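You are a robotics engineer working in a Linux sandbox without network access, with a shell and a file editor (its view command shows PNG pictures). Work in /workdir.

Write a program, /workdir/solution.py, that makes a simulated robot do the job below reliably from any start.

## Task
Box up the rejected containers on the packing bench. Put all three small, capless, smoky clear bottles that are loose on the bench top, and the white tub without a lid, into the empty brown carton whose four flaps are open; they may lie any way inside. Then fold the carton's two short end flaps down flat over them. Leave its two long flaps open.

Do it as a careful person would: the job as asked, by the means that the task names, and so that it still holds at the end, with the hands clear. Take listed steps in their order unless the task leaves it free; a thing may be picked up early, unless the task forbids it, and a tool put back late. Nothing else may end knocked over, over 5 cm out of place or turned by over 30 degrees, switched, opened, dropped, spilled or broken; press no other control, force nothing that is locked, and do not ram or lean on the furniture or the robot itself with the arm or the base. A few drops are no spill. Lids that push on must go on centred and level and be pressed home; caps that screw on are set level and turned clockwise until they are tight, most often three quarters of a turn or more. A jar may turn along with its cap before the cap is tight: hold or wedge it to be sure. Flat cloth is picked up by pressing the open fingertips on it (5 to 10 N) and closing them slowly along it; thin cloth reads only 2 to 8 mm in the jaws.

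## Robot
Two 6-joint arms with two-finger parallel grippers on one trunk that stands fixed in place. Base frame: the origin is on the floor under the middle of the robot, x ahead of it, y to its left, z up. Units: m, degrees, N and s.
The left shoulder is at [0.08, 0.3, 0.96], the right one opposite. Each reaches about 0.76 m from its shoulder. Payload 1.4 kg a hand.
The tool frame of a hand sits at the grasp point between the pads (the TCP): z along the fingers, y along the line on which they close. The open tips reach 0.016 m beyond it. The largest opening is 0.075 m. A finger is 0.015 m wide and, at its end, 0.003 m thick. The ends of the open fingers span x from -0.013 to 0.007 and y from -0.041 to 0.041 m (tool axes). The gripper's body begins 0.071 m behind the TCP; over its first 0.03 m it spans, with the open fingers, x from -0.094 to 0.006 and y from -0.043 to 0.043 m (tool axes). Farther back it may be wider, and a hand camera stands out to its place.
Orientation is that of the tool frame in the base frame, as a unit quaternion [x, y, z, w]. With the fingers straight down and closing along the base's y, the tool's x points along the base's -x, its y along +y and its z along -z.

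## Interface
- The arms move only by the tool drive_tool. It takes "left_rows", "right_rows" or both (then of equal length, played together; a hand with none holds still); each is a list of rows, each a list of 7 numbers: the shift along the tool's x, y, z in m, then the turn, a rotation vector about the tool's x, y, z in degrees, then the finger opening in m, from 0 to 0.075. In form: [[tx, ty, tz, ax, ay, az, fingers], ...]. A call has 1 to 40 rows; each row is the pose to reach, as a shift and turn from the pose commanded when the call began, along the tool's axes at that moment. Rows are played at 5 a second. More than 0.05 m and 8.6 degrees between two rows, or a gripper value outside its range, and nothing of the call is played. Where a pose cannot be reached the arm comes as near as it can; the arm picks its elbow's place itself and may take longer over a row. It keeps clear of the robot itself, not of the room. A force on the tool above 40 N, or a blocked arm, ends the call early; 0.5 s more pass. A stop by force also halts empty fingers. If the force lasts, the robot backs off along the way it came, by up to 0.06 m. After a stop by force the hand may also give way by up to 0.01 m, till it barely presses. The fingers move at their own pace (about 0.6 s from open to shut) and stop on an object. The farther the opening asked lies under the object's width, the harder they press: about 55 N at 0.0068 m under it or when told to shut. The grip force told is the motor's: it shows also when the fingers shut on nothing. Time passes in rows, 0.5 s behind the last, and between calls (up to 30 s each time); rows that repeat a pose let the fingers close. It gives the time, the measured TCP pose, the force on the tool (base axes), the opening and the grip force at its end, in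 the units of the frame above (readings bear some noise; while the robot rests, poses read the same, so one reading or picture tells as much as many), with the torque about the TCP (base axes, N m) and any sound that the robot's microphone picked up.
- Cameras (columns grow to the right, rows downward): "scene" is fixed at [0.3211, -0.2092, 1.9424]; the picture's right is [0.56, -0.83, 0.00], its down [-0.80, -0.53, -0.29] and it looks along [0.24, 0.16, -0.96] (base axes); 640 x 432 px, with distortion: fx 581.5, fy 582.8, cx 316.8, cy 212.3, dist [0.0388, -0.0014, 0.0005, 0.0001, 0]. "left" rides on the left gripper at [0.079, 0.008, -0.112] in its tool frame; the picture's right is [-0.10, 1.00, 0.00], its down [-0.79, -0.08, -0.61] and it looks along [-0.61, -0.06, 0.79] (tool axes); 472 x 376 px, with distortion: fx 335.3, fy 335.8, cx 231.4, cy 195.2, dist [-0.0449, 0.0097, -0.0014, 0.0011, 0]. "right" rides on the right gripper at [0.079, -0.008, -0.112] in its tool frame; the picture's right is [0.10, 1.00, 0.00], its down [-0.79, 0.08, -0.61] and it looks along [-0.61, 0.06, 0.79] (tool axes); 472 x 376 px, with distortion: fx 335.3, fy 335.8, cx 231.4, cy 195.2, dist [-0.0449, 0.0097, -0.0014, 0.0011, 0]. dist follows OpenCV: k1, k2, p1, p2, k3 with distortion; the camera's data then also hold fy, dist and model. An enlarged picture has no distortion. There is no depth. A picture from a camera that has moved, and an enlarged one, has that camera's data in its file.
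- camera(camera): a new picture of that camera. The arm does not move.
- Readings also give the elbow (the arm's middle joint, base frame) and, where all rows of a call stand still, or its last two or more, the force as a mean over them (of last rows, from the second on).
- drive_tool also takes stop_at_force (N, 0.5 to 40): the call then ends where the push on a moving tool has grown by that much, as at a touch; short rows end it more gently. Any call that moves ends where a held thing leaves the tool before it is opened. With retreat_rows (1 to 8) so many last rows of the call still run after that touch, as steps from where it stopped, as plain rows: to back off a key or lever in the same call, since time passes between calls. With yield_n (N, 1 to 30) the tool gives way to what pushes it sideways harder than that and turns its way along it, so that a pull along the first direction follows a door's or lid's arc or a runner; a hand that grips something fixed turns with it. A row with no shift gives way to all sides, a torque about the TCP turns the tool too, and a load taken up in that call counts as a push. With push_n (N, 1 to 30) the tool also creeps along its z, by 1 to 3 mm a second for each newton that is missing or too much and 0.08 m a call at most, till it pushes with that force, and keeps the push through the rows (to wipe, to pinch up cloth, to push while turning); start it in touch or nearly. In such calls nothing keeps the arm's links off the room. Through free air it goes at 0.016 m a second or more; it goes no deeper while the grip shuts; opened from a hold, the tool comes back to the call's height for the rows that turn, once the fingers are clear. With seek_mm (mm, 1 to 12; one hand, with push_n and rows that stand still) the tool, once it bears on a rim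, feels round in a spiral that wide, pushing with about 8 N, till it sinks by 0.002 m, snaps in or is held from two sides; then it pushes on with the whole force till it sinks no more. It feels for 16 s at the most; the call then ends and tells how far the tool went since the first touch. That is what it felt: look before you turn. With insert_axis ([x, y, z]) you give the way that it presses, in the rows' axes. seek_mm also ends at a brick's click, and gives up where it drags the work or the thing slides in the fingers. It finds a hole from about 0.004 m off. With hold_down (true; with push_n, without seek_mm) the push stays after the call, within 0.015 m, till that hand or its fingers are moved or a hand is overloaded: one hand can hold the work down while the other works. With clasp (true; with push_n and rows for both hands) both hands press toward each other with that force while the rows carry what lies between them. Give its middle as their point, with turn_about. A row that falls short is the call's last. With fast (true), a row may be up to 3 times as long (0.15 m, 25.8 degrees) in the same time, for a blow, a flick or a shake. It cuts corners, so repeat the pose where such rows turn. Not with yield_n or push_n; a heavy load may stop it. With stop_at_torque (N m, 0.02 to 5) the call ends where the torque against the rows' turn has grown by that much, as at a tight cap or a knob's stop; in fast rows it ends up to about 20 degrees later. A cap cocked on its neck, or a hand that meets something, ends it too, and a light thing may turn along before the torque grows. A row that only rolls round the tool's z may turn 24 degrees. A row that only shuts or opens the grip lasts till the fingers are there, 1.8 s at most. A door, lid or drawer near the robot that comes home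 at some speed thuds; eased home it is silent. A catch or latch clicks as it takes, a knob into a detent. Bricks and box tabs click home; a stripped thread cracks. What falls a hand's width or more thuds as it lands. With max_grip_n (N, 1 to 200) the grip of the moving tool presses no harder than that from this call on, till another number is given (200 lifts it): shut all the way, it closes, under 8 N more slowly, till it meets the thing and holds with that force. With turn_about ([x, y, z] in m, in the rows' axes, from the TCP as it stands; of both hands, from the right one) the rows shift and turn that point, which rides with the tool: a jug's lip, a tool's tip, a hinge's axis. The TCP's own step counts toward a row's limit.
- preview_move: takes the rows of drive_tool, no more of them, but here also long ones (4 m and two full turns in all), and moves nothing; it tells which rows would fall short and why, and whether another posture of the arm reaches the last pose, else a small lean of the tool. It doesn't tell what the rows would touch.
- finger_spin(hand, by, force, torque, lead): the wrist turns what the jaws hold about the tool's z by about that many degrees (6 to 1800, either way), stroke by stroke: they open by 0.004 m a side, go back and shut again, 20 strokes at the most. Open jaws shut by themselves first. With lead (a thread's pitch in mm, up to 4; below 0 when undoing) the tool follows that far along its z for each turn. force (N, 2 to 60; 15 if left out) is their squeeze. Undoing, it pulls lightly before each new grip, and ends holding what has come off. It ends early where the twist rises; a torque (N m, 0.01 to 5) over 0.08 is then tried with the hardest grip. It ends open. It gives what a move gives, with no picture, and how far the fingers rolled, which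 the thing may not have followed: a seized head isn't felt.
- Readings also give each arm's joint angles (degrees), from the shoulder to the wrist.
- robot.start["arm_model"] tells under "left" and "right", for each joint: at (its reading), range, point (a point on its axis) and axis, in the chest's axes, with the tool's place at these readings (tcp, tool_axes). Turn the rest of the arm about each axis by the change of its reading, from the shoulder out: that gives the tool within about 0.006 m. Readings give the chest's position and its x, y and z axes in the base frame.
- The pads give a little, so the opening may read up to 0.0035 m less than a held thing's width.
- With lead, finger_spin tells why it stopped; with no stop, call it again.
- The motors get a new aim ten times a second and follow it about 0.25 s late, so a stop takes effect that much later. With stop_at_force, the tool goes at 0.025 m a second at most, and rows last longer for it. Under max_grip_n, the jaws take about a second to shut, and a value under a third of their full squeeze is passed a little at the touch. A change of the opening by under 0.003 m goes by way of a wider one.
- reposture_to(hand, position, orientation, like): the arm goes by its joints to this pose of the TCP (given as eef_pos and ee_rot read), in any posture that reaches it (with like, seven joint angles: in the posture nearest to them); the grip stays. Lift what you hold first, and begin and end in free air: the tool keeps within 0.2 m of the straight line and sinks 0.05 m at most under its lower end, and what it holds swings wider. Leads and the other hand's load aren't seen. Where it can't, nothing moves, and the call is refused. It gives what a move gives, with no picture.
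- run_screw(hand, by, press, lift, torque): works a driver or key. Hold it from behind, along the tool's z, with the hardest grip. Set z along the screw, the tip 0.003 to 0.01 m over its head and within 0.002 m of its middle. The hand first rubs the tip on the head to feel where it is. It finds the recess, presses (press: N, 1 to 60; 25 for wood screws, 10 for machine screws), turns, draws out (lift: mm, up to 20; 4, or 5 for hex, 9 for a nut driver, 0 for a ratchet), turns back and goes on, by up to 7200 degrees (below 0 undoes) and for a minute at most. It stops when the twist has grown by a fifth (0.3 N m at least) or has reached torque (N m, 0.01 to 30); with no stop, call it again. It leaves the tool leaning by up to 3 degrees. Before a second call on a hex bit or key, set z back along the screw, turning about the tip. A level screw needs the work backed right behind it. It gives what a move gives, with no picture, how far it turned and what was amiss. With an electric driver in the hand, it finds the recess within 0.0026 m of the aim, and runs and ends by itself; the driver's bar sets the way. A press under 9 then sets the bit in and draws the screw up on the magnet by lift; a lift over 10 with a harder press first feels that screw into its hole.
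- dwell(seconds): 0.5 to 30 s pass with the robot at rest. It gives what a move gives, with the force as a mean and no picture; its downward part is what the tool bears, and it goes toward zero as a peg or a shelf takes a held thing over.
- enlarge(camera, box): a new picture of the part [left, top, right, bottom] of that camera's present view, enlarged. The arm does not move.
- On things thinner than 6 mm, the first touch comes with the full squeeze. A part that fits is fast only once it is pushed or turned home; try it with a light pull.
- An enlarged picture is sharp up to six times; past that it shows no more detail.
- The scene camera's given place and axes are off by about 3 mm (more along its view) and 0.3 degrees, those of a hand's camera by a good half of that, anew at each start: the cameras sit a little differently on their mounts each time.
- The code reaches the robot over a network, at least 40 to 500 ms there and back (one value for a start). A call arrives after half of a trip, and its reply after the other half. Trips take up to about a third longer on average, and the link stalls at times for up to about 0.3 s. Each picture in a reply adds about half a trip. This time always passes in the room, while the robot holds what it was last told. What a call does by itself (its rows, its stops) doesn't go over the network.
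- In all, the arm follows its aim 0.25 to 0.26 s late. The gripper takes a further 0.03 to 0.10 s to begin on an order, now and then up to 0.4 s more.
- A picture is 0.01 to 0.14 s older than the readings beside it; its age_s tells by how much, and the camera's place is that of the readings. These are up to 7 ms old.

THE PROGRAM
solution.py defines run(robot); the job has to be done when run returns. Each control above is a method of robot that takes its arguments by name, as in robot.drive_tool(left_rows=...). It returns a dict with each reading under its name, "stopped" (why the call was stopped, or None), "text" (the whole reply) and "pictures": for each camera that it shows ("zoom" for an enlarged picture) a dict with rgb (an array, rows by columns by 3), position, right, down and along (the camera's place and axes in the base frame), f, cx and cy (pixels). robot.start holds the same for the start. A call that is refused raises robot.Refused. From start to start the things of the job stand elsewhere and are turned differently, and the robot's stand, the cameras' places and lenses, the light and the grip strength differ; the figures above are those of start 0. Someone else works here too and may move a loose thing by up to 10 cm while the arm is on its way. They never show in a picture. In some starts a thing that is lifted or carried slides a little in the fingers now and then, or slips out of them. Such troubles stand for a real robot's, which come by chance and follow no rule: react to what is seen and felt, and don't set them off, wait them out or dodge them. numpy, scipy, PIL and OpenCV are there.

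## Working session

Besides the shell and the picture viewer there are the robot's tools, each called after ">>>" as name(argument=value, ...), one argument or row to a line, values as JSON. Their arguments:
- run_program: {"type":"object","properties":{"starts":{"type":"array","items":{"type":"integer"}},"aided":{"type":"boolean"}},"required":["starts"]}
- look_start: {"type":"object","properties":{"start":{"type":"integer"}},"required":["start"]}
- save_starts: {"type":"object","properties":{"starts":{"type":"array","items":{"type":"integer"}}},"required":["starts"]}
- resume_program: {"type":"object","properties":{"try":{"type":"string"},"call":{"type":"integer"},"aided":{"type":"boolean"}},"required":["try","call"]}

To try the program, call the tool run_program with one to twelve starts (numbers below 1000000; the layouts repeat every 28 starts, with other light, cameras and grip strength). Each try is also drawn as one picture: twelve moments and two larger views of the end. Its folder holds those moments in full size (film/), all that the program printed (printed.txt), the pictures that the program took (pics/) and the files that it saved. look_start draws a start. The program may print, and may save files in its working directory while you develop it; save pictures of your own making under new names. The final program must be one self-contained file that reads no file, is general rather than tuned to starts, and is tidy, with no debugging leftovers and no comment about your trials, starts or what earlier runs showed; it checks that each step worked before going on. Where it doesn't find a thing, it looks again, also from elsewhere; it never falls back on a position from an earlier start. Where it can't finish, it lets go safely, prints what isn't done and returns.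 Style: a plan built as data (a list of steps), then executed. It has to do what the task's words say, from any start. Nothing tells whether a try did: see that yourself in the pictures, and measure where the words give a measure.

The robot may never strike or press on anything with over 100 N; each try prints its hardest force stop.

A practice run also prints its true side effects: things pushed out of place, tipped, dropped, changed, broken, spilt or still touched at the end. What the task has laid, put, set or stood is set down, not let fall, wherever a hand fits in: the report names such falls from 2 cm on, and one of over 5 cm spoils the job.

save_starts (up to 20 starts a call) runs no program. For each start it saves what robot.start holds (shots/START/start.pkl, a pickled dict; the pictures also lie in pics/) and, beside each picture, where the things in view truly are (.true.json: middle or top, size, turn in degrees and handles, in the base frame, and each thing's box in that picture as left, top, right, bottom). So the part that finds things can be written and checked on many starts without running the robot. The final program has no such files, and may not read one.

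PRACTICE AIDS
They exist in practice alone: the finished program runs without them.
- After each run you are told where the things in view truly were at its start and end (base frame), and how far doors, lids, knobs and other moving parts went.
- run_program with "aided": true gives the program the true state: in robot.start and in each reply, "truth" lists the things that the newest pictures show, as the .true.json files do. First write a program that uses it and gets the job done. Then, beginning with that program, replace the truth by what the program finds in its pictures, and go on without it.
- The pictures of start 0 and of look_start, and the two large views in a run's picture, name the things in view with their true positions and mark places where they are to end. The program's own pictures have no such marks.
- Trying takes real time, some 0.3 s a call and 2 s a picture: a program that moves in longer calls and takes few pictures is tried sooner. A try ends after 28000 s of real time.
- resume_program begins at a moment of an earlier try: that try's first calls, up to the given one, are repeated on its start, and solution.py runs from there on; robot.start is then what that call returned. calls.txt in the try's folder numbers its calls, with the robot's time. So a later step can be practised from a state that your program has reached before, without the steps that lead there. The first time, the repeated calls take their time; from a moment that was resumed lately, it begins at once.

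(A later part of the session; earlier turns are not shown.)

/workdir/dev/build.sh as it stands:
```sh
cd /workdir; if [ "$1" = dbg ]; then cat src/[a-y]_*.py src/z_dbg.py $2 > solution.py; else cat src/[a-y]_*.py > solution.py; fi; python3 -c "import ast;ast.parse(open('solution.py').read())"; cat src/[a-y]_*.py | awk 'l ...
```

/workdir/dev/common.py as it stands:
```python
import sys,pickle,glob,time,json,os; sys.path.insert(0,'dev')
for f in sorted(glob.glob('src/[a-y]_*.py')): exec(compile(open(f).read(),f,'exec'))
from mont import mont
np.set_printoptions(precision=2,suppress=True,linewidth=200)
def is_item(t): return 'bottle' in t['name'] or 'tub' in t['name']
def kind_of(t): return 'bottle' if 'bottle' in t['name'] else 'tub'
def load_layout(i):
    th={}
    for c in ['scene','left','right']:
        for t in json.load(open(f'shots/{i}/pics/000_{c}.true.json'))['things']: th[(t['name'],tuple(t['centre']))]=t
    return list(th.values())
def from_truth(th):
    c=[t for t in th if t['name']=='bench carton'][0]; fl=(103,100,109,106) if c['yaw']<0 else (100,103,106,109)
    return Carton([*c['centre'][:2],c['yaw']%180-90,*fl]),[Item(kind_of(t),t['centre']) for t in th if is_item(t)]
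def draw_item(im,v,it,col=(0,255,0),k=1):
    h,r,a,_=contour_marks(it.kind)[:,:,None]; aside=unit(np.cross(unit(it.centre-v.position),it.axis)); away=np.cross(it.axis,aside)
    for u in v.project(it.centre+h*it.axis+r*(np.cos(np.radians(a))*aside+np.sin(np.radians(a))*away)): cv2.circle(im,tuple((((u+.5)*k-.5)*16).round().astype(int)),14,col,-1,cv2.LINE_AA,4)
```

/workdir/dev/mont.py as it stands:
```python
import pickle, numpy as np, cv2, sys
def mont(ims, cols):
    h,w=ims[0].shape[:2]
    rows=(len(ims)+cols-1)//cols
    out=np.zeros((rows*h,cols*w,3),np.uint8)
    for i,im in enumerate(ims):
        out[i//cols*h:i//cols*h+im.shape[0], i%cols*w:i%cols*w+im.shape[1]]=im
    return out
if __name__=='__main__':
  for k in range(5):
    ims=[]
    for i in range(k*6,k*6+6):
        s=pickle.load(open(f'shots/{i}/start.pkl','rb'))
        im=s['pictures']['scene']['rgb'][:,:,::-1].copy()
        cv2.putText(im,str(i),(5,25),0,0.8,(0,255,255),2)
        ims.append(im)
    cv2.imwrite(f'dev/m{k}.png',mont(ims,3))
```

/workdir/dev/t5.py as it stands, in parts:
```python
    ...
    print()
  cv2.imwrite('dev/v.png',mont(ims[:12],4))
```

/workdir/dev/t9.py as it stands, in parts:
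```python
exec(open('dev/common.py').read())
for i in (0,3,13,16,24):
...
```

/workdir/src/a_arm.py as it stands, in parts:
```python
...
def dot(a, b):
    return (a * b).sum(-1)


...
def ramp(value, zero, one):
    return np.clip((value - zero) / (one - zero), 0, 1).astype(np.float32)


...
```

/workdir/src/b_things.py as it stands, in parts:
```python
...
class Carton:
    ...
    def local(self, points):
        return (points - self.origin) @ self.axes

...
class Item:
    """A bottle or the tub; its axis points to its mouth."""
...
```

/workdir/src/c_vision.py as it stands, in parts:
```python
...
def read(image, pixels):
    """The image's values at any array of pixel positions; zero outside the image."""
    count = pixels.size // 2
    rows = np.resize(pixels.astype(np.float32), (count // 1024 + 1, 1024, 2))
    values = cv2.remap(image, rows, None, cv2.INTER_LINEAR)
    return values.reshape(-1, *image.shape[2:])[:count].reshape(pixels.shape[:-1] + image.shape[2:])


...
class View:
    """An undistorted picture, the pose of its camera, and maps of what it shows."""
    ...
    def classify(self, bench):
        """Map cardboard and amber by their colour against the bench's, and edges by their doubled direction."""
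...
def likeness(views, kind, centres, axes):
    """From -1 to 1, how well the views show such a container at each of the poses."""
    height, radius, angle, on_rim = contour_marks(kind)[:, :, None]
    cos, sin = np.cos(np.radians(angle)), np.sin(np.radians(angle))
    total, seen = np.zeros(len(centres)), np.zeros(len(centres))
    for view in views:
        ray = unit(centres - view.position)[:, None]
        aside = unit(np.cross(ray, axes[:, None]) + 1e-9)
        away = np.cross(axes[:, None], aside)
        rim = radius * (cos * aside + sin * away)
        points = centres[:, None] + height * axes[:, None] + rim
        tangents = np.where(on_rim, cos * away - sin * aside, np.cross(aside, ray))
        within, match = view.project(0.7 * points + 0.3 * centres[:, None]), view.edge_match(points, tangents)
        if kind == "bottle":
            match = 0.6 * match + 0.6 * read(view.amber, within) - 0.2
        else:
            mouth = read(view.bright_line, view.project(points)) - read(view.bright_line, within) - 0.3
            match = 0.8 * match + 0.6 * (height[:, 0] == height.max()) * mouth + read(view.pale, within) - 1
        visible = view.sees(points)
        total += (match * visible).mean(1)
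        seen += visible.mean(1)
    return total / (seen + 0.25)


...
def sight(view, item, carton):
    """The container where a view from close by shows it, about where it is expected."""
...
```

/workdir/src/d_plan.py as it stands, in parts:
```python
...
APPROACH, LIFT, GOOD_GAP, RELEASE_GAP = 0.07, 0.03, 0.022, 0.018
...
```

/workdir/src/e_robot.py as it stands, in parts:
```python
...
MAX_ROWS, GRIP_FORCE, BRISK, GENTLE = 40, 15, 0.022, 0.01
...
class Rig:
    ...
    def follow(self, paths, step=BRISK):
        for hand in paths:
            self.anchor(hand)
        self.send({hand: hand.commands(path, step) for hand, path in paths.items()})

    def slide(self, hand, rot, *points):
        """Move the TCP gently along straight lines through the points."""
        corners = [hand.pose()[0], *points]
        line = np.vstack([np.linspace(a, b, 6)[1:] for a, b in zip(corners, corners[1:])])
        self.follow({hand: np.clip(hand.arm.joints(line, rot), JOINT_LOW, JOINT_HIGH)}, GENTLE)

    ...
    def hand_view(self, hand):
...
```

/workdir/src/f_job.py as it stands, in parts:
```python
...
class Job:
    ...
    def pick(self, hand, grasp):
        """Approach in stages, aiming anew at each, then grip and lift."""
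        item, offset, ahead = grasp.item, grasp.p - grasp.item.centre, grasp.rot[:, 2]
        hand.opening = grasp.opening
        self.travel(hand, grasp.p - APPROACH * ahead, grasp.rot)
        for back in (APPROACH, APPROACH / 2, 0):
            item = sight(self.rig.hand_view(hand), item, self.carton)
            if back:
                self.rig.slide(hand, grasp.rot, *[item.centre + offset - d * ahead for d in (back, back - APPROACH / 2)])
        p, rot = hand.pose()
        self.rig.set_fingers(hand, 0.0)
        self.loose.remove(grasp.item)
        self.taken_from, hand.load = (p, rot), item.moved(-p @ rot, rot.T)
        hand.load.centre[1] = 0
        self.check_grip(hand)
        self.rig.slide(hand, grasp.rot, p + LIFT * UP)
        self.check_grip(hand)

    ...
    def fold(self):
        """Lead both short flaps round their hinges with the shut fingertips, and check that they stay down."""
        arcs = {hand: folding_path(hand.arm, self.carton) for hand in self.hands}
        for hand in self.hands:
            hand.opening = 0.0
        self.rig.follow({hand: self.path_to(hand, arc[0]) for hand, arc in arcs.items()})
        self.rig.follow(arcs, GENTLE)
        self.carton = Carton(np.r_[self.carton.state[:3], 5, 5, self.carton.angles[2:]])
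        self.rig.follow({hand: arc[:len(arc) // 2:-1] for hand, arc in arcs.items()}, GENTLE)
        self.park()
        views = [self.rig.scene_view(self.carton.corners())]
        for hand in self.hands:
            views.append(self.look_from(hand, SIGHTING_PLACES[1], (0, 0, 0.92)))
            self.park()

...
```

>>> run_program(
  starts=[5],
  aided=true,
)

```text
start 5: the program ran to its end; ended at 292 s after 126 calls; force stops 0; side effects: none; picture: runs/007_start5/film.png
truly, at the start (base frame, m): retained sample bottle middle [0.699, -0.254, 0.862], turned -3.0 degrees; bench carton middle [0.6, 0.0, 0.871], turned -90.0 degrees; retained sample bottle middle [0.509, 0.331, 0.862], turned -33.0 degrees; cracked bottle middle [0.647, -0.408, 0.862], turned -56.0 degrees; small tub middle [0.696, 0.387, 0.869], turned 178.0 degrees; bench carton first short flap middle [0.6, -0.162, 0.968], turned to 100.0 degrees (shut 0.0, open 115.0); bench carton second short flap middle [0.6, 0.164, 0.968], turned to 103.0 degrees (shut 0.0, open 115.0); tool drawer middle [0.624, -0.4, 0.695], slid to 0.0 (shut 0.0, open 0.36); bench carton second long flap middle [0.48, 0.0, 0.972], turned to 109.0 degrees (shut 0.0, open 115.0); bench carton first long flap middle [0.717, 0.0, 0.973], turned to 106.0 degrees (shut 0.0, open 115.0)
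truly, at the end (base frame, m): retained sample bottle middle [0.575, 0.008, 0.868], turned 66.0 degrees; bench carton middle [0.6, 0.0, 0.871], turned -90.0 degrees; retained sample bottle middle [0.582, -0.068, 0.868], turned -104.0 degrees; cracked bottle middle [0.59, 0.066, 0.868], turned 23.0 degrees; small tub middle [0.645, 0.005, 0.875], turned 127.0 degrees; bench carton first short flap middle [0.6, -0.104, 0.92], turned to -0.0 degrees (shut 0.0, open 115.0); bench carton second short flap middle [0.6, 0.104, 0.92], turned to -0.0 degrees (shut 0.0, open 115.0); bench carton second long flap middle [0.48, 0.0, 0.972], turned to 109.1 degrees (shut 0.0, open 115.0)
truly, parts that move: bench carton first short flap turns from 0 (shut) to 115 (open) degrees: 100 at the start, -0 to 100 on the way, -0 at the end; bench carton second short flap turns from 0 (shut) to 115 (open) degrees: 103 at the start, -0 to 103 on the way, -0 at the end; tool drawer slides from 0 (shut) to 360 (open) mm: 0 at the start, 0 to 0 on the way, 0 at the end; bench carton second long flap turns from 0 (shut) to 115 (open) degrees: 109 at the start, 109 to 109.1 on the way, 109.1 at the end; bench carton first long flap turns from 0 (shut) to 115 (open) degrees: 106 at the start, 106 to 106.1 on the way, 106.1 at the end; scale tare button slides from 0 (shut) to 5 (open) mm: -0 at the start, -0 to -0 on the way, -0 at the end; packed carton first long flap turns from 0 (shut) to 115 (open) degrees: 3.7 at the start, 3.7 to 3.7 on the way, 3.7 at the end; packed carton second short flap turns from 0 (shut) to 115 (open) degrees: -0 at the start, -0 to -0 on the way, -0 at the end
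pack container 4 of 4: the tub is no longer where it was
The containers are in the carton and its short flaps are down.
```

```bash
cd /workdir; cat runs/007_start5/notes.txt
```

```text
   5.1   track left [-3.3 -2.9 -0.2] [-0.4 -0.3  0.1  0.9  0.2 -0.1]
   5.1   carton now [598.1   0.5   0.3 101.8  99.4 108.  105.2]
  28.1   support [69. 73. 76. 67. 69.]
  28.1 calib [-0.6 -0.5  1.1  3.3  3.2 -1.7] [11.7 -2.7 -0.3] [-0.3  0.  -0.1] [ 1.8  1.1 -2.3] [103.2  99.2 109.  105.4]
  46.2   track right [ 2.6 -0.8  3.1] [-0.  -0.6  0.4 -1.2 -0.1  0.3]
  50.9   support [59. 66. 65. 48. 41.]
  50.9 calib [0.2 0.1 0.1 0.2 0.3 0.4] [-2.7  0.1  2.8] [ 0.2 -0.1  0. ] [ 1.  -0.  -2.1] [102.8 100.  109.2 104.5]
  50.9   scores b0.69 b0.64 b0.56 t0.66
  50.9 survey carton [598.1   0.5] 0.3 e [-1.9  0.5] loose b[698, -254]e[-1, 0, 0] b[647, -403]e[0, 5, 0] b[506, 328]e[-3, -3, 0] t[692, 388]e[-4, 1, -1] packed
  50.9 grasp right b[647, -403]e[0, 5, 0] -10/58 score 22
  58.6   sight [ 0.7 -3.7  3.4] 0.60
  61.3   sight [-2.5 -1.2 -0.9] 0.66
  64.2   sight [ 1.9 -0.2 -0.7] 0.59
  67.3   fingers 0.0 0.033
  69.5   track right [-0.5  0.3 -6.3] [ 0.   0.5  0.3 -0.4 -0.1  0. ]
  74.8   track right [-2.3 -0.3 -3.7] [ 0.  -0.6  1.3 -0.3 -0.1  0.1]
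  83.9   track right [ 1.3 -0.8  4.6] [-0.1 -0.5  0.2 -0.2 -0.2 -0.1]
  85.1   fingers 0.051 0.051
  85.1   released at [-11.3  74.3 873.3] tilt 1 69/59
  96.0   scores b0.70 b0.69 b0.57 t0.67
  96.0 survey carton [598.1   0.5] 0.3 e [-1.9  0.5] loose b[697, -253]e[-2, 1, 0] b[506, 328]e[-3, -3, 0] t[692, 388]e[-4, 1, -1] packed b[589, 61]e[0, -5, 0]
  96.0 grasp left b[506, 328]e[-3, -3, 0] 5/58 score 22
 101.8   sight [-1.6  5.   2. ] 0.55
 104.6   sight [-2.   1.4  0.5] 0.60
 107.5   sight [0. 0. 0.] 0.54
 110.5   fingers 0.0 0.0321
 127.0   track left [ 1.2 -4.   7.8] [ 0.1  0.1 -1.  -0.3 -1.4 -0.4]
 128.2   fingers 0.05 0.0498
 128.2   released at [-12.6 -80.4 876.9] tilt 1 -68/57
 130.4   track left [ 0.6 -0.4  4.1] [-0.1 -0.3 -0.2  0.1  0.4  0.1]
 139.1   scores b0.72 b0.71 b0.70 t0.66
 139.1 survey carton [598.1   0.5] 0.3 e [-1.9  0.5] loose b[694, -252]e[-5, 2, 0] t[692, 388]e[-4, 1, -1] packed b[580, -69]e[-2, -1, 0] b[589, 61]e[0, -5, 0]
 139.1 grasp right b[694, -252]e[-5, 2, 0] 5/58 score 22
 146.8   sight [4.5 1.8 1.6] 0.51
 149.5   sight [0. 0. 0.] 0.55
 152.1   sight [0.1 0.6 0.9] 0.54
 155.2   fingers 0.0 0.0324
 157.4   track right [-1.1  0.1 -8.9] [-0.   0.7  0.3 -0.1  0.1  0.1]
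 157.4   path gap 8
 162.6   track right [ 2.   0.4 -7.7] [-0.   0.6 -0.1  0.3  0.1 -0. ]
 171.5   track right [-0.3  1.4  5.5] [ 0.1 -0.5 -0.1  0.1  0.2  0.2]
 172.7   fingers 0.05 0.0501
 172.7   released at [-25.7  15.3 874.5] tilt 1 68/59
 175.1   path gap 10
 183.6   scores b0.71 b0.71 b0.70 t0.65
 183.6 survey carton [598.1   0.5] 0.3 e [-1.9  0.5] loose t[692, 388]e[-4, 1, -1] packed b[580, -69]e[-2, -1, 0] b[589, 61]e[-1, -5, 0] b[573, 5]e[-2, -3, 0]
 183.6 grasp left t[692, 388]e[-4, 1, -1] 10/58 score 22
 190.7   sight [0.9 1.  2.8] 0.54
 193.4   sight [ 1.6  3.8 -0. ] 0.65
 196.1 PRINT pack container 4 of 4: the tub is no longer where it was
 199.6   track left [ 0.1 -0.4 -4.2] [-0.1  0.3  0.2 -0.1  0.1  0. ]
 205.0   scores b0.72 b0.70 b0.70 t0.66
 205.0 survey carton [598.1   0.5] 0.3 e [-1.9  0.5] loose t[692, 388]e[-4, 1, -1] packed b[580, -69]e[-2, -1, 0] b[589, 61]e[-1, -5, 0] b[573, 5]e[-2, -3, 0]
 205.0 grasp left t[692, 388]e[-4, 1, -1] 10/58 score 22
 212.2   sight [0.9 0.7 2.8] 0.53
 214.9   sight [2.3 3.3 8.6] 0.64
 217.6   sight [-1.3 -0.1 -5.2] 0.36
 220.1   fingers 0.0 0.0603
 222.2   track left [-1.1 -0.2 -7.8] [ 0.   0.7 -0.2  0.6 -0.1  0. ]
 228.1   track left [ 1.   0.1 -5.3] [ 0.1  0.3  0.2  0.1 -0.1  0.1]
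 234.6   track left [-3.8  0.5 -4.5] [-0.1 -0.2  0.8  0.3 -0.1  0.1]
 237.8   fingers 0.075 0.075
 237.8   released at [ 45.4  -0.2 880.3] tilt 7 -39/64
 240.2   track left [ 0.1  0.6 -6. ] [-0.   0.5 -0.1  0.2  0.3 -0. ]
 248.7   scores b0.72 b0.70 b0.70 t0.74
 248.7 survey carton [598.1   0.5] 0.3 e [-1.9  0.5] loose packed b[580, -69]e[-2, -1, 0] b[589, 61]e[-1, -5, 0] b[573, 5]e[-2, -3, 0] t[643, 6]e[-2, 1, -1]
 261.8 STOP drive_tool None ['heard: thud, thud']
 261.8   track left [-0.2  0.7 14.3] [ 0.2 -1.1 -0.9  0.9 -0.4 -0.4]
 261.8   track right [ 1.6 -0.1 13.9] [ 0.  -1.  -0.9  0.6 -0.3 -0. ]
 265.4   track left [ 1.   0.7 -5. ] [ 0.1  0.4  0.3 -0.3  0.   0.2]
 265.4   track right [-1.2 -0.3 -4.5] [ 0.   0.2  0.3  0.1 -0.2 -0. ]
 291.5 PRINT The containers are in the carton and its short flaps are down.
 291.5 flaps [('first short flap', -0.0), ('second short flap', -0.0), ('second long flap', 109.1), ('first long flap', 106.1)]
```

View /workdir/runs/007_start5/film.png

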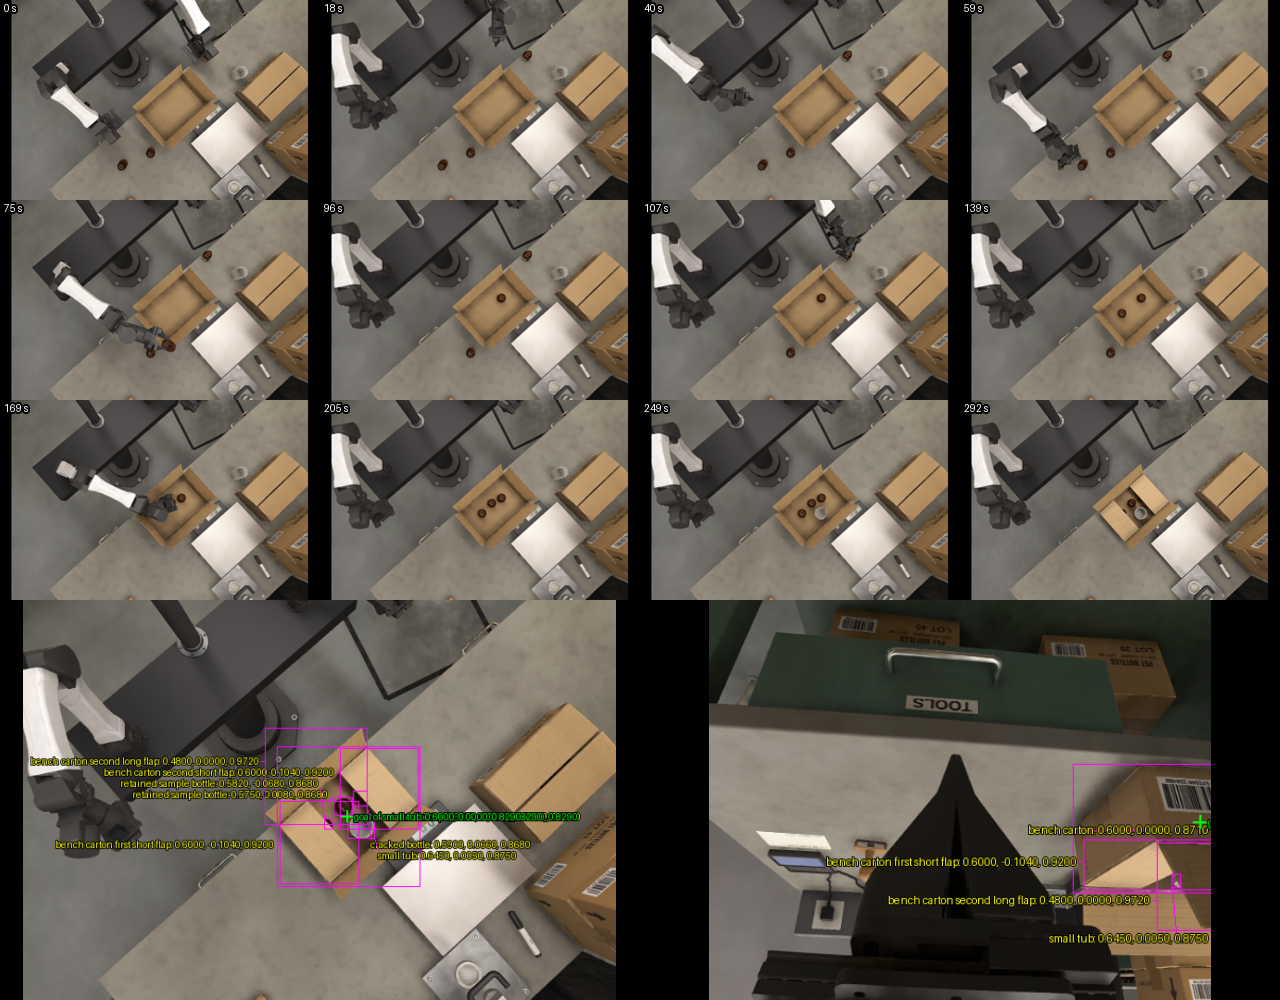

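```bash
cd /workdir; cat >> dev/common.py <<'EOF'
def load_run(run): return pickle.load(open(run+'/log.pkl','rb'))['log']
def remake(e):
    pic=dict(e['pic']); pic['rgb']=cv2.imdecode(pic['rgb'],1); v=View(pic,e['position'],e['axes'])
    v.clear=np.unpackbits(e['clear'])[:v.clear.size].reshape(v.clear.shape); v.classify(e['bench']); return v
def image(v):
    im=(np.exp(np.dstack([v.colour[...,2]-v.colour[...,1],v.colour[...,2],v.colour[...,2]+v.colour[...,0]]))-6).clip(0,255).astype(np.uint8).copy(); im[v.clear==0]//=2; return im
def true_items(e):
    return [Item(kind_of(t),t['centre']) for t in e['truth'] or [] if is_item(t) and t['tilt']<5]
EOF
cat > dev/look.py <<'EOF'
exec(open('dev/common.py').read())
# usage: run t0 t1 [cams]
ims=[]; a=sys.argv[1:]
while a:
  run,t0,t1,cams=a[:4]; a=a[4:]
  for e in load_run(glob.glob('runs/*'+run)[-1]):
    if float(t0)<=e['t']<=float(t1) and e['cam'][0] in cams:
        v=remake(e); im=image(v)
        for it in true_items(e):
            if v.local(it.centre)[2]>0.05: draw_item(im,v,it)
        if e['cam']!='scene': im=im[::-1,::-1].copy()
        k=min(472/im.shape[1],376/im.shape[0]); im=cv2.resize(im,None,fx=k,fy=k,interpolation=cv2.INTER_AREA); pad=np.zeros((376,472,3),np.uint8); pad[:im.shape[0],:im.shape[1]]=im
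        cv2.putText(pad,'%s %s %.0f'%(run,e['cam'],e['t']),(5,20),0,0.6,(0,255,255),1); ims.append(pad)
cv2.imwrite('dev/v.png',mont(ims[:12],min(4,len(ims))))
EOF
python3 dev/look.py 007_start5 100 108 l 007_start5 190 197 l 007_start5 265 300 slr 007_start5 15 24 l
```

```text
(no output)
```

View /workdir/dev/v.png

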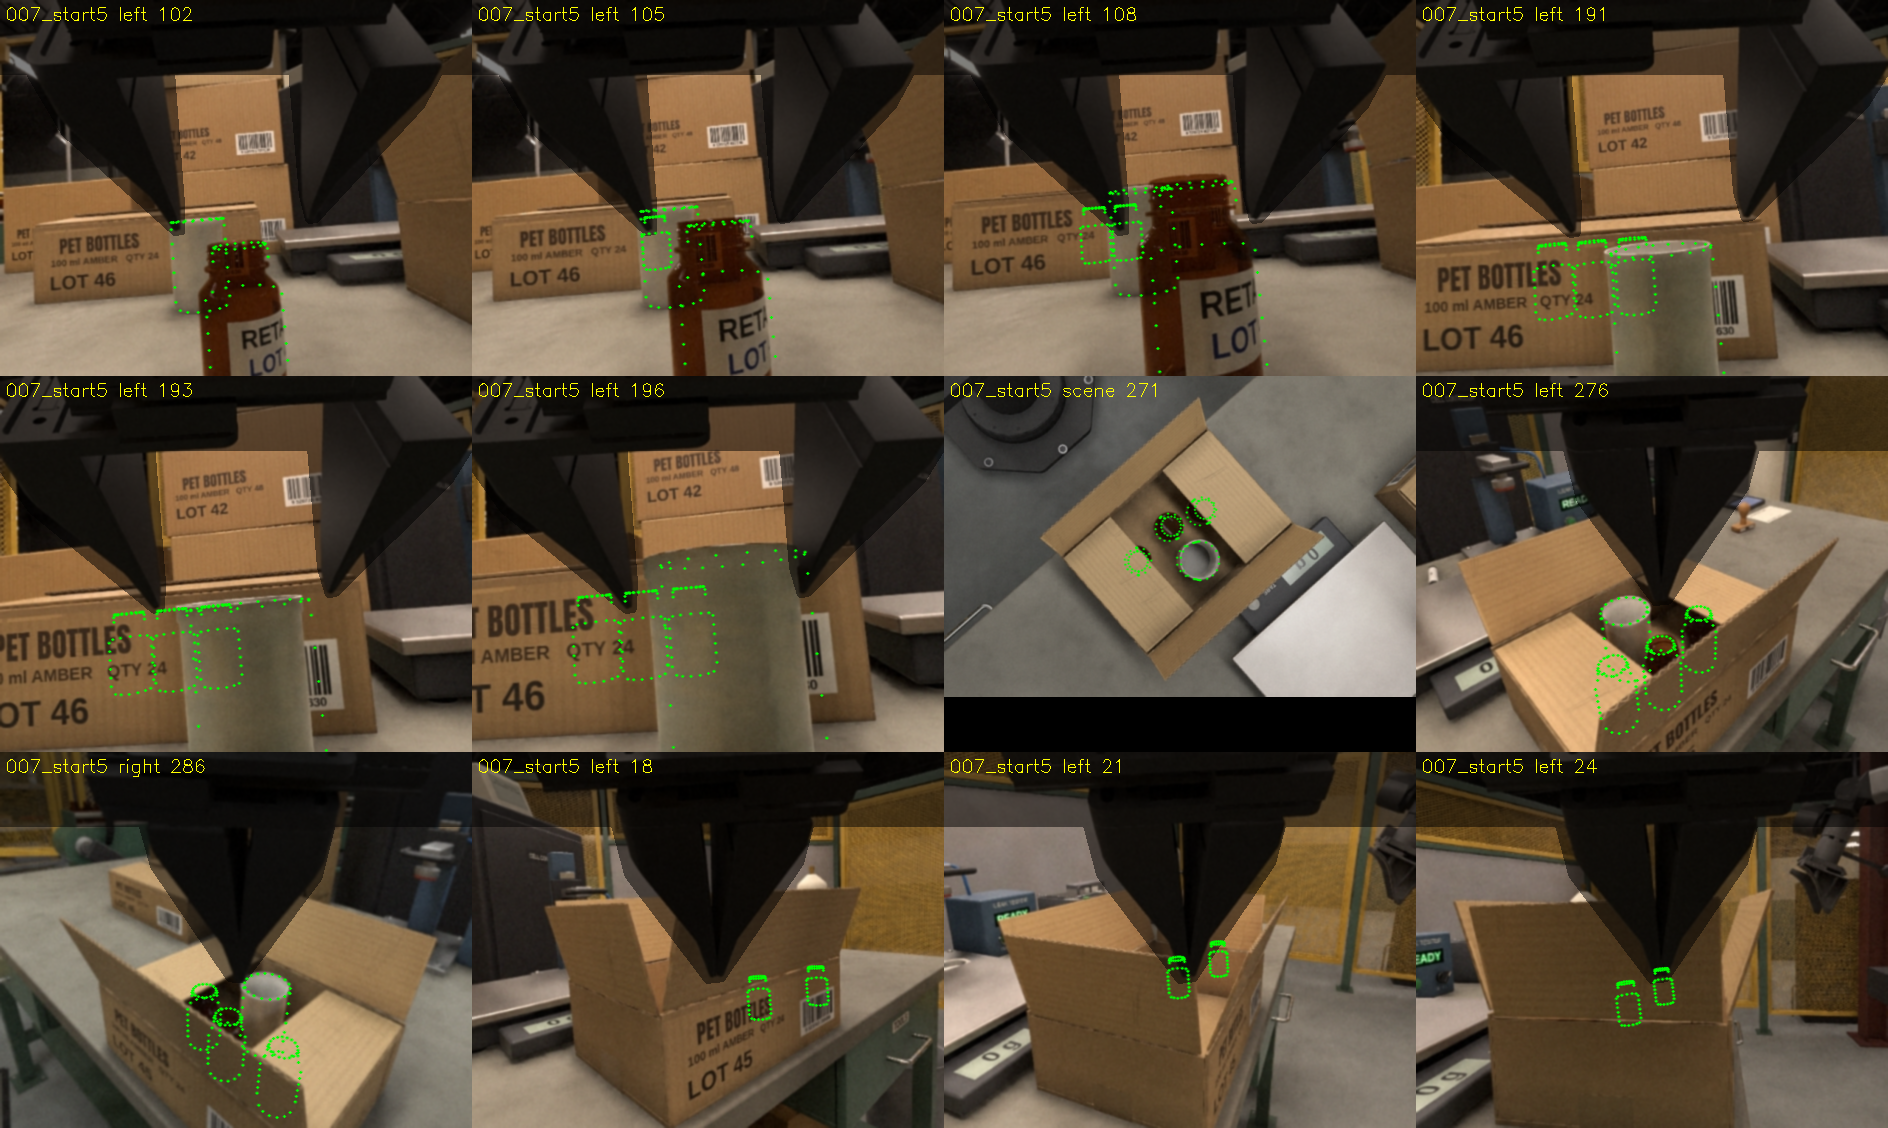

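```bash
cd /workdir; python3 - <<'EOF'
s=open('src/f_job.py').read()
s=s.replace('''        for back in (APPROACH, APPROACH / 2, 0):
            item = sight(self.rig.hand_view(hand), item, self.carton)
            if back:
                self.rig.slide(hand, grasp.rot, *[item.centre + offset - d * ahead for d in (back, back - APPROACH / 2)])
''','''        for stage in ((APPROACH, APPROACH / 2), (APPROACH / 2, 0)):
            item = sight(self.rig.hand_view(hand), item, self.carton)
            self.rig.slide(hand, grasp.rot, *[item.centre + offset - back * ahead for back in stage])
''')
s=s.replace('''        self.rig.follow(arcs, GENTLE)
''','''        self.rig.follow({hand: arc[:-8] for hand, arc in arcs.items()}, GENTLE)
        self.rig.follow({hand: arc[-8:] for hand, arc in arcs.items()}, GENTLE / 3)
''')
open('src/f_job.py','w').write(s)
s=open('src/c_vision.py').read()
s=s.replace('''            match = 0.8 * match + 0.6 * (height[:, 0] == height.max()) * mouth + read(view.pale, within) - 1
''','''            mouth *= (height[:, 0] == height.max()) * ramp(-dot(ray, axes[:, None]), 0.1, 0.5)
            match = 0.8 * match + 0.6 * mouth + read(view.pale, within) - 1
''')
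open('src/c_vision.py','w').write(s)
EOF
sh dev/build.sh dbg
```

```text
1137
```

>>> run_program(
  starts=[0,23,24],
  aided=true,
)

```text
start 0: the program ran to its end; ended at 302 s after 130 calls; force stops 0; side effects: none; picture: runs/008_start0/film.png
truly, at the start (base frame, m): retained sample bottle middle [0.713, -0.3, 0.862], turned 84.0 degrees; bench carton middle [0.591, -0.083, 0.871], turned -86.0 degrees; retained sample bottle middle [0.62, 0.137, 0.862], turned 33.0 degrees; cracked bottle middle [0.528, -0.4, 0.862], turned 168.0 degrees; small tub middle [0.61, 0.448, 0.869], turned 75.0 degrees; bench carton first short flap middle [0.601, -0.244, 0.968], turned to 100.0 degrees (shut 0.0, open 115.0); bench carton second short flap middle [0.581, 0.081, 0.968], turned to 103.0 degrees (shut 0.0, open 115.0); bench carton second long flap middle [0.472, -0.091, 0.972], turned to 109.0 degrees (shut 0.0, open 115.0); tool drawer middle [0.624, -0.4, 0.695], slid to 0.0 (shut 0.0, open 0.36)
truly, at the end (base frame, m): retained sample bottle middle [0.562, -0.07, 0.868], turned 119.0 degrees; bench carton middle [0.591, -0.083, 0.871], turned -86.0 degrees; retained sample bottle middle [0.579, -0.132, 0.868], turned 37.0 degrees; cracked bottle middle [0.575, -0.005, 0.868], turned -94.0 degrees; small tub middle [0.635, -0.074, 0.875], turned 20.0 degrees; bench carton first short flap middle [0.598, -0.187, 0.92], turned to -0.0 degrees (shut 0.0, open 115.0); bench carton second short flap middle [0.585, 0.021, 0.92], turned to -0.0 degrees (shut 0.0, open 115.0); bench carton second long flap middle [0.472, -0.091, 0.972], turned to 109.1 degrees (shut 0.0, open 115.0)
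truly, parts that move: bench carton first short flap turns from 0 (shut) to 115 (open) degrees: 100 at the start, -0 to 100 on the way, -0 at the end; bench carton second short flap turns from 0 (shut) to 115 (open) degrees: 103 at the start, -0 to 103 on the way, -0 at the end; bench carton second long flap turns from 0 (shut) to 115 (open) degrees: 109 at the start, 109 to 109.1 on the way, 109.1 at the end; tool drawer slides from 0 (shut) to 360 (open) mm: 0 at the start, 0 to 0 on the way, 0 at the end; bench carton first long flap turns from 0 (shut) to 115 (open) degrees: 106 at the start, 106 to 106.1 on the way, 106.1 at the end; scale tare button slides from 0 (shut) to 5 (open) mm: -0 at the start, -0 to -0 on the way, -0 at the end; packed carton second short flap turns from 0 (shut) to 115 (open) degrees: -0 at the start, -0 to -0 on the way, -0 at the end; packed carton first long flap turns from 0 (shut) to 115 (open) degrees: 3.7 at the start, 3.7 to 3.7 on the way, 3.7 at the end
pack container 4 of 4: a move ended early: the arm was held back
The containers are in the carton and its short flaps are down.

start 23: the program ran to its end; ended at 314 s after 113 calls; force stops 0; side effects: none; picture: runs/008_start23/film.png
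truly, at the start (base frame, m): retained sample bottle middle [0.726, -0.2, 0.862], turned 140.0 degrees; bench carton middle [0.65, 0.0, 0.871], turned -90.0 degrees; retained sample bottle middle [0.686, 0.288, 0.862], turned -159.0 degrees; cracked bottle middle [0.673, -0.493, 0.862], turned 118.0 degrees; small tub middle [0.687, 0.389, 0.869], turned -45.0 degrees; bench carton first short flap middle [0.65, -0.162, 0.968], turned to 100.0 degrees (shut 0.0, open 115.0); bench carton second short flap middle [0.65, 0.164, 0.968], turned to 103.0 degrees (shut 0.0, open 115.0); bench carton second long flap middle [0.53, 0.0, 0.972], turned to 109.0 degrees (shut 0.0, open 115.0); tool drawer middle [0.674, -0.4, 0.695], slid to 0.0 (shut 0.0, open 0.36)
truly, at the end (base frame, m): retained sample bottle middle [0.631, 0.009, 0.868], turned 168.0 degrees; bench carton middle [0.65, 0.0, 0.871], turned -90.0 degrees; retained sample bottle middle [0.626, -0.058, 0.868], turned 133.0 degrees; cracked bottle middle [0.625, 0.068, 0.868], turned -160.0 degrees; small tub middle [0.687, 0.006, 0.875], turned -101.0 degrees; bench carton first short flap middle [0.65, -0.104, 0.92], turned to -0.0 degrees (shut 0.0, open 115.0); bench carton second short flap middle [0.65, 0.104, 0.92], turned to -0.0 degrees (shut 0.0, open 115.0)
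truly, parts that move: bench carton first short flap turns from 0 (shut) to 115 (open) degrees: 100 at the start, -0 to 100 on the way, -0 at the end; bench carton second short flap turns from 0 (shut) to 115 (open) degrees: 103 at the start, -0 to 103 on the way, -0 at the end; bench carton second long flap turns from 0 (shut) to 115 (open) degrees: 109 at the start, 109 to 112.1 on the way, 112.1 at the end; tool drawer slides from 0 (shut) to 360 (open) mm: 0 at the start, 0 to 0 on the way, 0 at the end; bench carton first long flap turns from 0 (shut) to 115 (open) degrees: 106 at the start, 106 to 106.1 on the way, 106.1 at the end; packed carton first long flap turns from 0 (shut) to 115 (open) degrees: 3.7 at the start, 3.7 to 3.7 on the way, 3.7 at the end; packed carton second short flap turns from 0 (shut) to 115 (open) degrees: -0 at the start, -0 to -0 on the way, -0 at the end; packed carton second long flap turns from 0 (shut) to 115 (open) degrees: 6.7 at the start, 6.7 to 6.7 on the way, 6.7 at the end
The containers are in the carton and its short flaps are down.

start 24: the program ran to its end; ended at 339 s after 144 calls; force stops 0; side effects: carton side1 was changed; picture: runs/008_start24/film.png
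truly, at the start (base frame, m): retained sample bottle middle [0.709, -0.279, 0.862], turned -119.0 degrees; bench carton middle [0.639, 0.041, 0.871], turned 82.0 degrees; retained sample bottle middle [0.74, 0.355, 0.862], turned 10.0 degrees; cracked bottle middle [0.586, -0.423, 0.862], turned -138.0 degrees; small tub middle [0.596, 0.318, 0.869], turned 133.0 degrees; bench carton first short flap middle [0.663, 0.201, 0.968], turned to 100.0 degrees (shut 0.0, open 115.0); bench carton second short flap middle [0.615, -0.121, 0.968], turned to 103.0 degrees (shut 0.0, open 115.0); bench carton first long flap middle [0.523, 0.058, 0.973], turned to 106.0 degrees (shut 0.0, open 115.0); tool drawer middle [0.674, -0.4, 0.695], slid to 0.0 (shut 0.0, open 0.36)
truly, at the end (base frame, m): retained sample bottle middle [0.639, 0.048, 0.868], turned -43.0 degrees; bench carton middle [0.659, 0.019, 0.871], turned 92.0 degrees; retained sample bottle middle [0.651, -0.06, 0.868], turned -68.0 degrees; cracked bottle middle [0.65, -0.009, 0.868], turned -87.0 degrees; small tub middle [0.699, 0.026, 0.875], turned 91.0 degrees; bench carton first short flap middle [0.655, 0.123, 0.92], turned to -0.0 degrees (shut 0.0, open 115.0); bench carton second short flap middle [0.662, -0.085, 0.92], turned to -0.0 degrees (shut 0.0, open 115.0)
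truly, parts that move: bench carton first short flap turns from 0 (shut) to 115 (open) degrees: 100 at the start, -0 to 100 on the way, -0 at the end; bench carton second short flap turns from 0 (shut) to 115 (open) degrees: 103 at the start, -0 to 127.8 on the way, -0 at the end; bench carton first long flap turns from 0 (shut) to 115 (open) degrees: 106 at the start, 73.2 to 106 on the way, 95.7 at the end; tool drawer slides from 0 (shut) to 360 (open) mm: 0 at the start, 0 to 0 on the way, 0 at the end; bench carton second long flap turns from 0 (shut) to 115 (open) degrees: 109 at the start, 109 to 109.4 on the way, 109.4 at the end; packed carton first long flap turns from 0 (shut) to 115 (open) degrees: 3.7 at the start, 3.7 to 3.7 on the way, 3.7 at the end; packed carton second short flap turns from 0 (shut) to 115 (open) degrees: -0 at the start, -0 to -0 on the way, -0 at the end; print button slides from 0 (shut) to 5 (open) mm: -0 at the start, -0 to -0 on the way, -0 at the end
pack container 3 of 4: a move ended early: the arm was held back
pack container 4 of 4: the right arm has no clear way
withdrawing: the right arm has no clear way
withdrawing: the right arm has no clear way
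fold the short flaps: a move ended early: the arm was held back
fold the short flaps: a move ended early: the arm was held back
fold the short flaps: a move ended early: the arm was held back
Not done: fold the short flaps
```

```bash
cd /workdir; cut -c1-200 runs/008_start24/notes.txt | grep -v "scores\|fingers"; grep -n -B8 -A3 "held back" runs/008_start0/notes.txt | cut -c1-200
```

```text
   4.6   carton now [635.7  44.   -8.6  99.7 103.1 105.6 108.9]
  19.3   track left [0.9 0.3 5.2] [ 0.  -1.1  0.9 -1.1  0.  -0.1]
  23.6   support [71. 72. 72. 72. 67.]
  23.6 calib [-0.6 -0.1  0.7 -2.6  2.8  0.6] [-14.1   0.3   2.1] [ 0.1 -0.   0. ] [ 0.7 -0.4 -1.4] [100.  102.8 105.5 108.3]
  32.1   track right [-0.6 -0.7 -6.1] [-0.   0.1  1.2 -0.2 -0.1 -0.1]
  44.5   support [64. 64. 55. 49. 40.]
  44.5 calib [ 0.8  0.1 -0.6 -2.5 -0.8 -3.3] [-16.5   2.2   0.8] [ 0.2 -0.2 -0.1] [-2.5  1.   0.9] [100.3 103.  106.  108.3]
  44.5 survey carton [635.7  44. ] -8.6 e [-3.3  3. ] loose b[583, -424]e[-3, -1, 0] b[707, -279]e[-2, 0, 0] b[733, 359]e[-7, 4, 0] t[592, 321]e[-4, 3, -1] packed
  44.5 grasp right b[707, -279]e[-2, 0, 0] 0/58 score 22
  51.5   sight [0.3 6.  1.4] 0.49
  53.9   sight [ 0.3 -0.6  0.9] 0.51
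  60.5   track right [ -2.1   1.  -10.3] [ 0.1  0.5  0.8 -0.3 -0.1  0.1]
  71.3   track right [-1.8 -2.4 -6.4] [-0.1 -0.6  2.  -0.4  0.   0. ]
  73.3   track right [-4.  -0.7 -4.9] [ 0.1 -0.5  1.4  0.2 -0.  -0.1]
  74.3   released at [-26.4  29.9 873.1] tilt 5 65/63
  76.2   track right [-0.8  0.  -7.8] [ 0.   0.2  0.9 -0.5  0.1 -0. ]
  85.2 survey carton [635.7  44. ] -8.6 e [-3.3  3. ] loose b[582, -423]e[-4, 0, 0] b[733, 359]e[-7, 4, 0] t[592, 321]e[-4, 3, -1] packed b[620, 77]e[-5, 5, 0]
  85.2 grasp left t[592, 321]e[-4, 3, -1] 0/58 score 22
  91.2   sight [2.3 1.4 0.4] 0.56
  93.4   sight [ 2.1 -0.1 -0. ] 0.58
  99.4   track left [-1.   0.4 -5.9] [ 0.1  0.5  0.4 -0.3 -0.2 -0. ]
 110.0   track left [ -1.6   0.5 -10.2] [-0.   0.1  1.5 -0.5  0.1 -0. ]
 113.0   released at [ 44.3  -1.  878.9] tilt 6 -48/60
 114.8   track left [-0.4 -0.3 -5.8] [-0.1  0.1  0.9 -0.6  0.   0.3]
 123.5 survey carton [635.7  44. ] -8.6 e [-3.3  3. ] loose b[583, -423]e[-3, 0, 0] b[733, 359]e[-7, 4, 0] packed b[620, 77]e[-5, 5, 0] t[676, 42]e[-3, 2, -1]
 123.5 grasp left b[733, 359]e[-7, 4, 0] 5/58 score 22
 130.3   sight [0.9 1.5 2.8] 0.52
 132.6   sight [2.1 0.7 0. ] 0.56
 139.1   track left [-0.2 -0.1 -4.2] [-0.   0.9 -1.2  0.9  0.1 -0.1]
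 150.1 PRINT pack container 3 of 4: a move ended early: the arm was held back
 160.2   track left [-3.   1.1 -3.4] [ 0.1 -1.   2.3 -0.8 -0.  -0. ]
 163.5   released at [ 51.1 325.5 864.7] tilt 0 5/58
 165.5   track left [ -1.1  -0.2 -10.7] [ 0.   0.4  1.  -0.5 -0.  -0.1]
 171.3 survey carton [635.7  44. ] -8.6 e [-3.3  3. ] loose b[583, -424]e[-3, -1, 0] b[732, 357]e[-7, 4, 0] packed b[620, 77]e[-5, 5, 0] t[676, 42]e[-3, 2, -1]
 171.3 grasp left b[732, 357]e[-7, 4, 0] 5/58 score 22
 178.0   track left [-0.2  1.5  4.2] [ 0.1 -0.3 -0.4  0.6  0.1 -0. ]
 178.0   sight [0.7 0.9 2. ] 0.52
 180.3   sight [2.3 0.1 0.9] 0.57
 186.9   track left [ 0.8  0.6 -5.1] [ 0.   1.6 -2.5  1.4  0.   0. ]
 191.4   track left [-1.   1.2  5. ] [ 0.1  1.2 -3.5  2.3 -0.1  0.1]
 197.6   track left [-1.9  1.4 -6.8] [ 0.   0.1  0.7  0.2  0.1 -0. ]
 201.2   released at [-14.4 -86.  874.9] tilt 10 -68/56
 211.6 survey carton [635.7  44. ] -8.6 e [-3.3  3. ] loose b[583, -424]e[-3, -1, 0] packed b[614, -33]e[-4, 3, 0] b[621, 76]e[-4, 4, 0] t[676, 42]e[-3, 2, -1]
 211.6 grasp right b[583, -424]e[-3, -1, 0] -15/58 score 22
 217.3   track right [ 2.  -1.7  7.8] [-0.2 -0.5 -0.6  0.3  0.1 -0.2]
 217.3   sight [4.6 5.1 3.2] 0.55
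 219.9   sight [ 1.5 -0.9 -1.4] 0.58
 226.3   track right [-0.8  0.3 -5.4] [ 0.1  0.5  0.2 -0.1 -0.3 -0. ]
 226.3   path gap -3
 240.2   track right [ 9.1 -5.1 18.1] [-0.6 -1.1 -0.2 -1.4 -0.7  0.2]
 243.0   track right [11.8 -3.4 43.4] [-0.5 -2.6 -1.9 -0.2 -1.1  1.3]
 244.0   released at [-16.6  -6.7 913.6] tilt 3 36/58
 246.0 PRINT pack container 4 of 4: the right arm has no clear way
 249.5   track right [-0.7 -0.3 -4.1] [ 0.  -0.1  0.9 -0.6 -0.1 -0. ]
 249.5 PRINT withdrawing: the right arm has no clear way
 252.9 PRINT withdrawing: the right arm has no clear way
 256.3   path gap -18
 263.4   carton now [626.   57.3  -2.2 100.2 126.2  93.4 108.9]
 263.4 survey carton [626.   57.3] -2.2 e [-4.   2.3] loose packed b[610, 88]e[-3, 3, 0] b[613, -21]e[-4, 3, 0] b[616, 32]e[-3, 4, 0] t[667, 60]e[-3, 2, -1]
 263.4   path gap 9
 270.5   track left [-2.2 -1.7  5.4] [-0.1 -0.7  0.1  0.4 -0.2  0.1]
 274.7 PRINT fold the short flaps: a move ended early: the arm was held back
 278.0   track right [  2.5 -35.3 -26.9] [-2.3  1.6  0.1  2.8 -3.6 -0.2]
 278.0   path gap -3
 278.0   path gap -3
 285.1   path gap 9
 290.4   track left [ 2.1 -0.5  3.6] [-0.1  0.4 -1.3  0.1  0.1 -0.2]
 294.6 PRINT fold the short flaps: a move ended early: the arm was held back
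 297.7   track right [ 0.5 -1.9 -4.1] [-0.1  0.2  0.2 -0.  -0.3  0. ]
 297.7   path gap 4
 297.7   path gap 7
 306.1   path gap 9
 311.6   track right [ 2.2 -1.2  4.2] [-0.1  0.  -0.8  0.3 -0.1 -0.4]
 316.0   track left [  0.3   2.1 -10.9] [ 0.3  0.   2.3 -1.5 -0.3  0.2]
 316.0   track right [ 6.5 -4.3 24.8] [-0.6 -1.3 -1.3 -0.7  0.4  0.3]
 322.6 STOP drive_tool None ['heard: thud']
 322.6   track left [ 6.4 -2.  11. ] [-0.  -0.1 -1.4 -0.8 -0.2 -0. ]
 322.6   track right [0.7 3.1 6.4] [ 0.2 -0.3 -0.3 -0.3  0.1  0.2]
 326.3 PRINT fold the short flaps: a move ended early: the arm was held back
 330.9   track left [-3.2  0.2 -6.1] [ 0.  -0.5  2.2 -0.5 -0.1  0.3]
 333.4   path gap 0
 339.4 PRINT Not done: fold the short flaps
 339.4 flaps [('first short flap', 100.0), ('second short flap', 127.8), ('first long flap', 78.5)]
37- 165.3   track left [0.3 0.6 4. ] [ 0.  -1.   1.3 -1.   0.2  0. ]
38- 175.2   scores b0.83 b0.77 b0.74 t0.56
39- 175.2 survey carton [588.2 -84.7] 3.7 e [-2.8 -1.7] loose b[712, -299]e[-1, 1, 0] packed b[574, -8]e[-1, -3, 0] b[578, -133]e[0, -1, 0] t[633, -75]e[-2, -1, -1]
40- 175.2 grasp right b[712, -299]e[-1, 1, 0] 50/66 score 17
41- 182.1   track right [ 1.8 -1.   4.2] [ 0.  -0.4  0.  -0.5 -0.2 -0.2]
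42- 182.1   sight [-0.1  0.8  2.9] 0.60
43- 184.6   sight [1.7 3.9 0.6] 0.61
44- 189.8   fingers 0.0 0.032
45: 191.8 PRINT pack container 4 of 4: a move ended early: the arm was held back
46- 194.1   track right [-0.7  0.9 -4.8] [ 0.1 -0.1  1.  -0.6 -0.2  0.4]
47- 194.1   path gap 1
48- 199.1   fingers 0.05 0.0498
```

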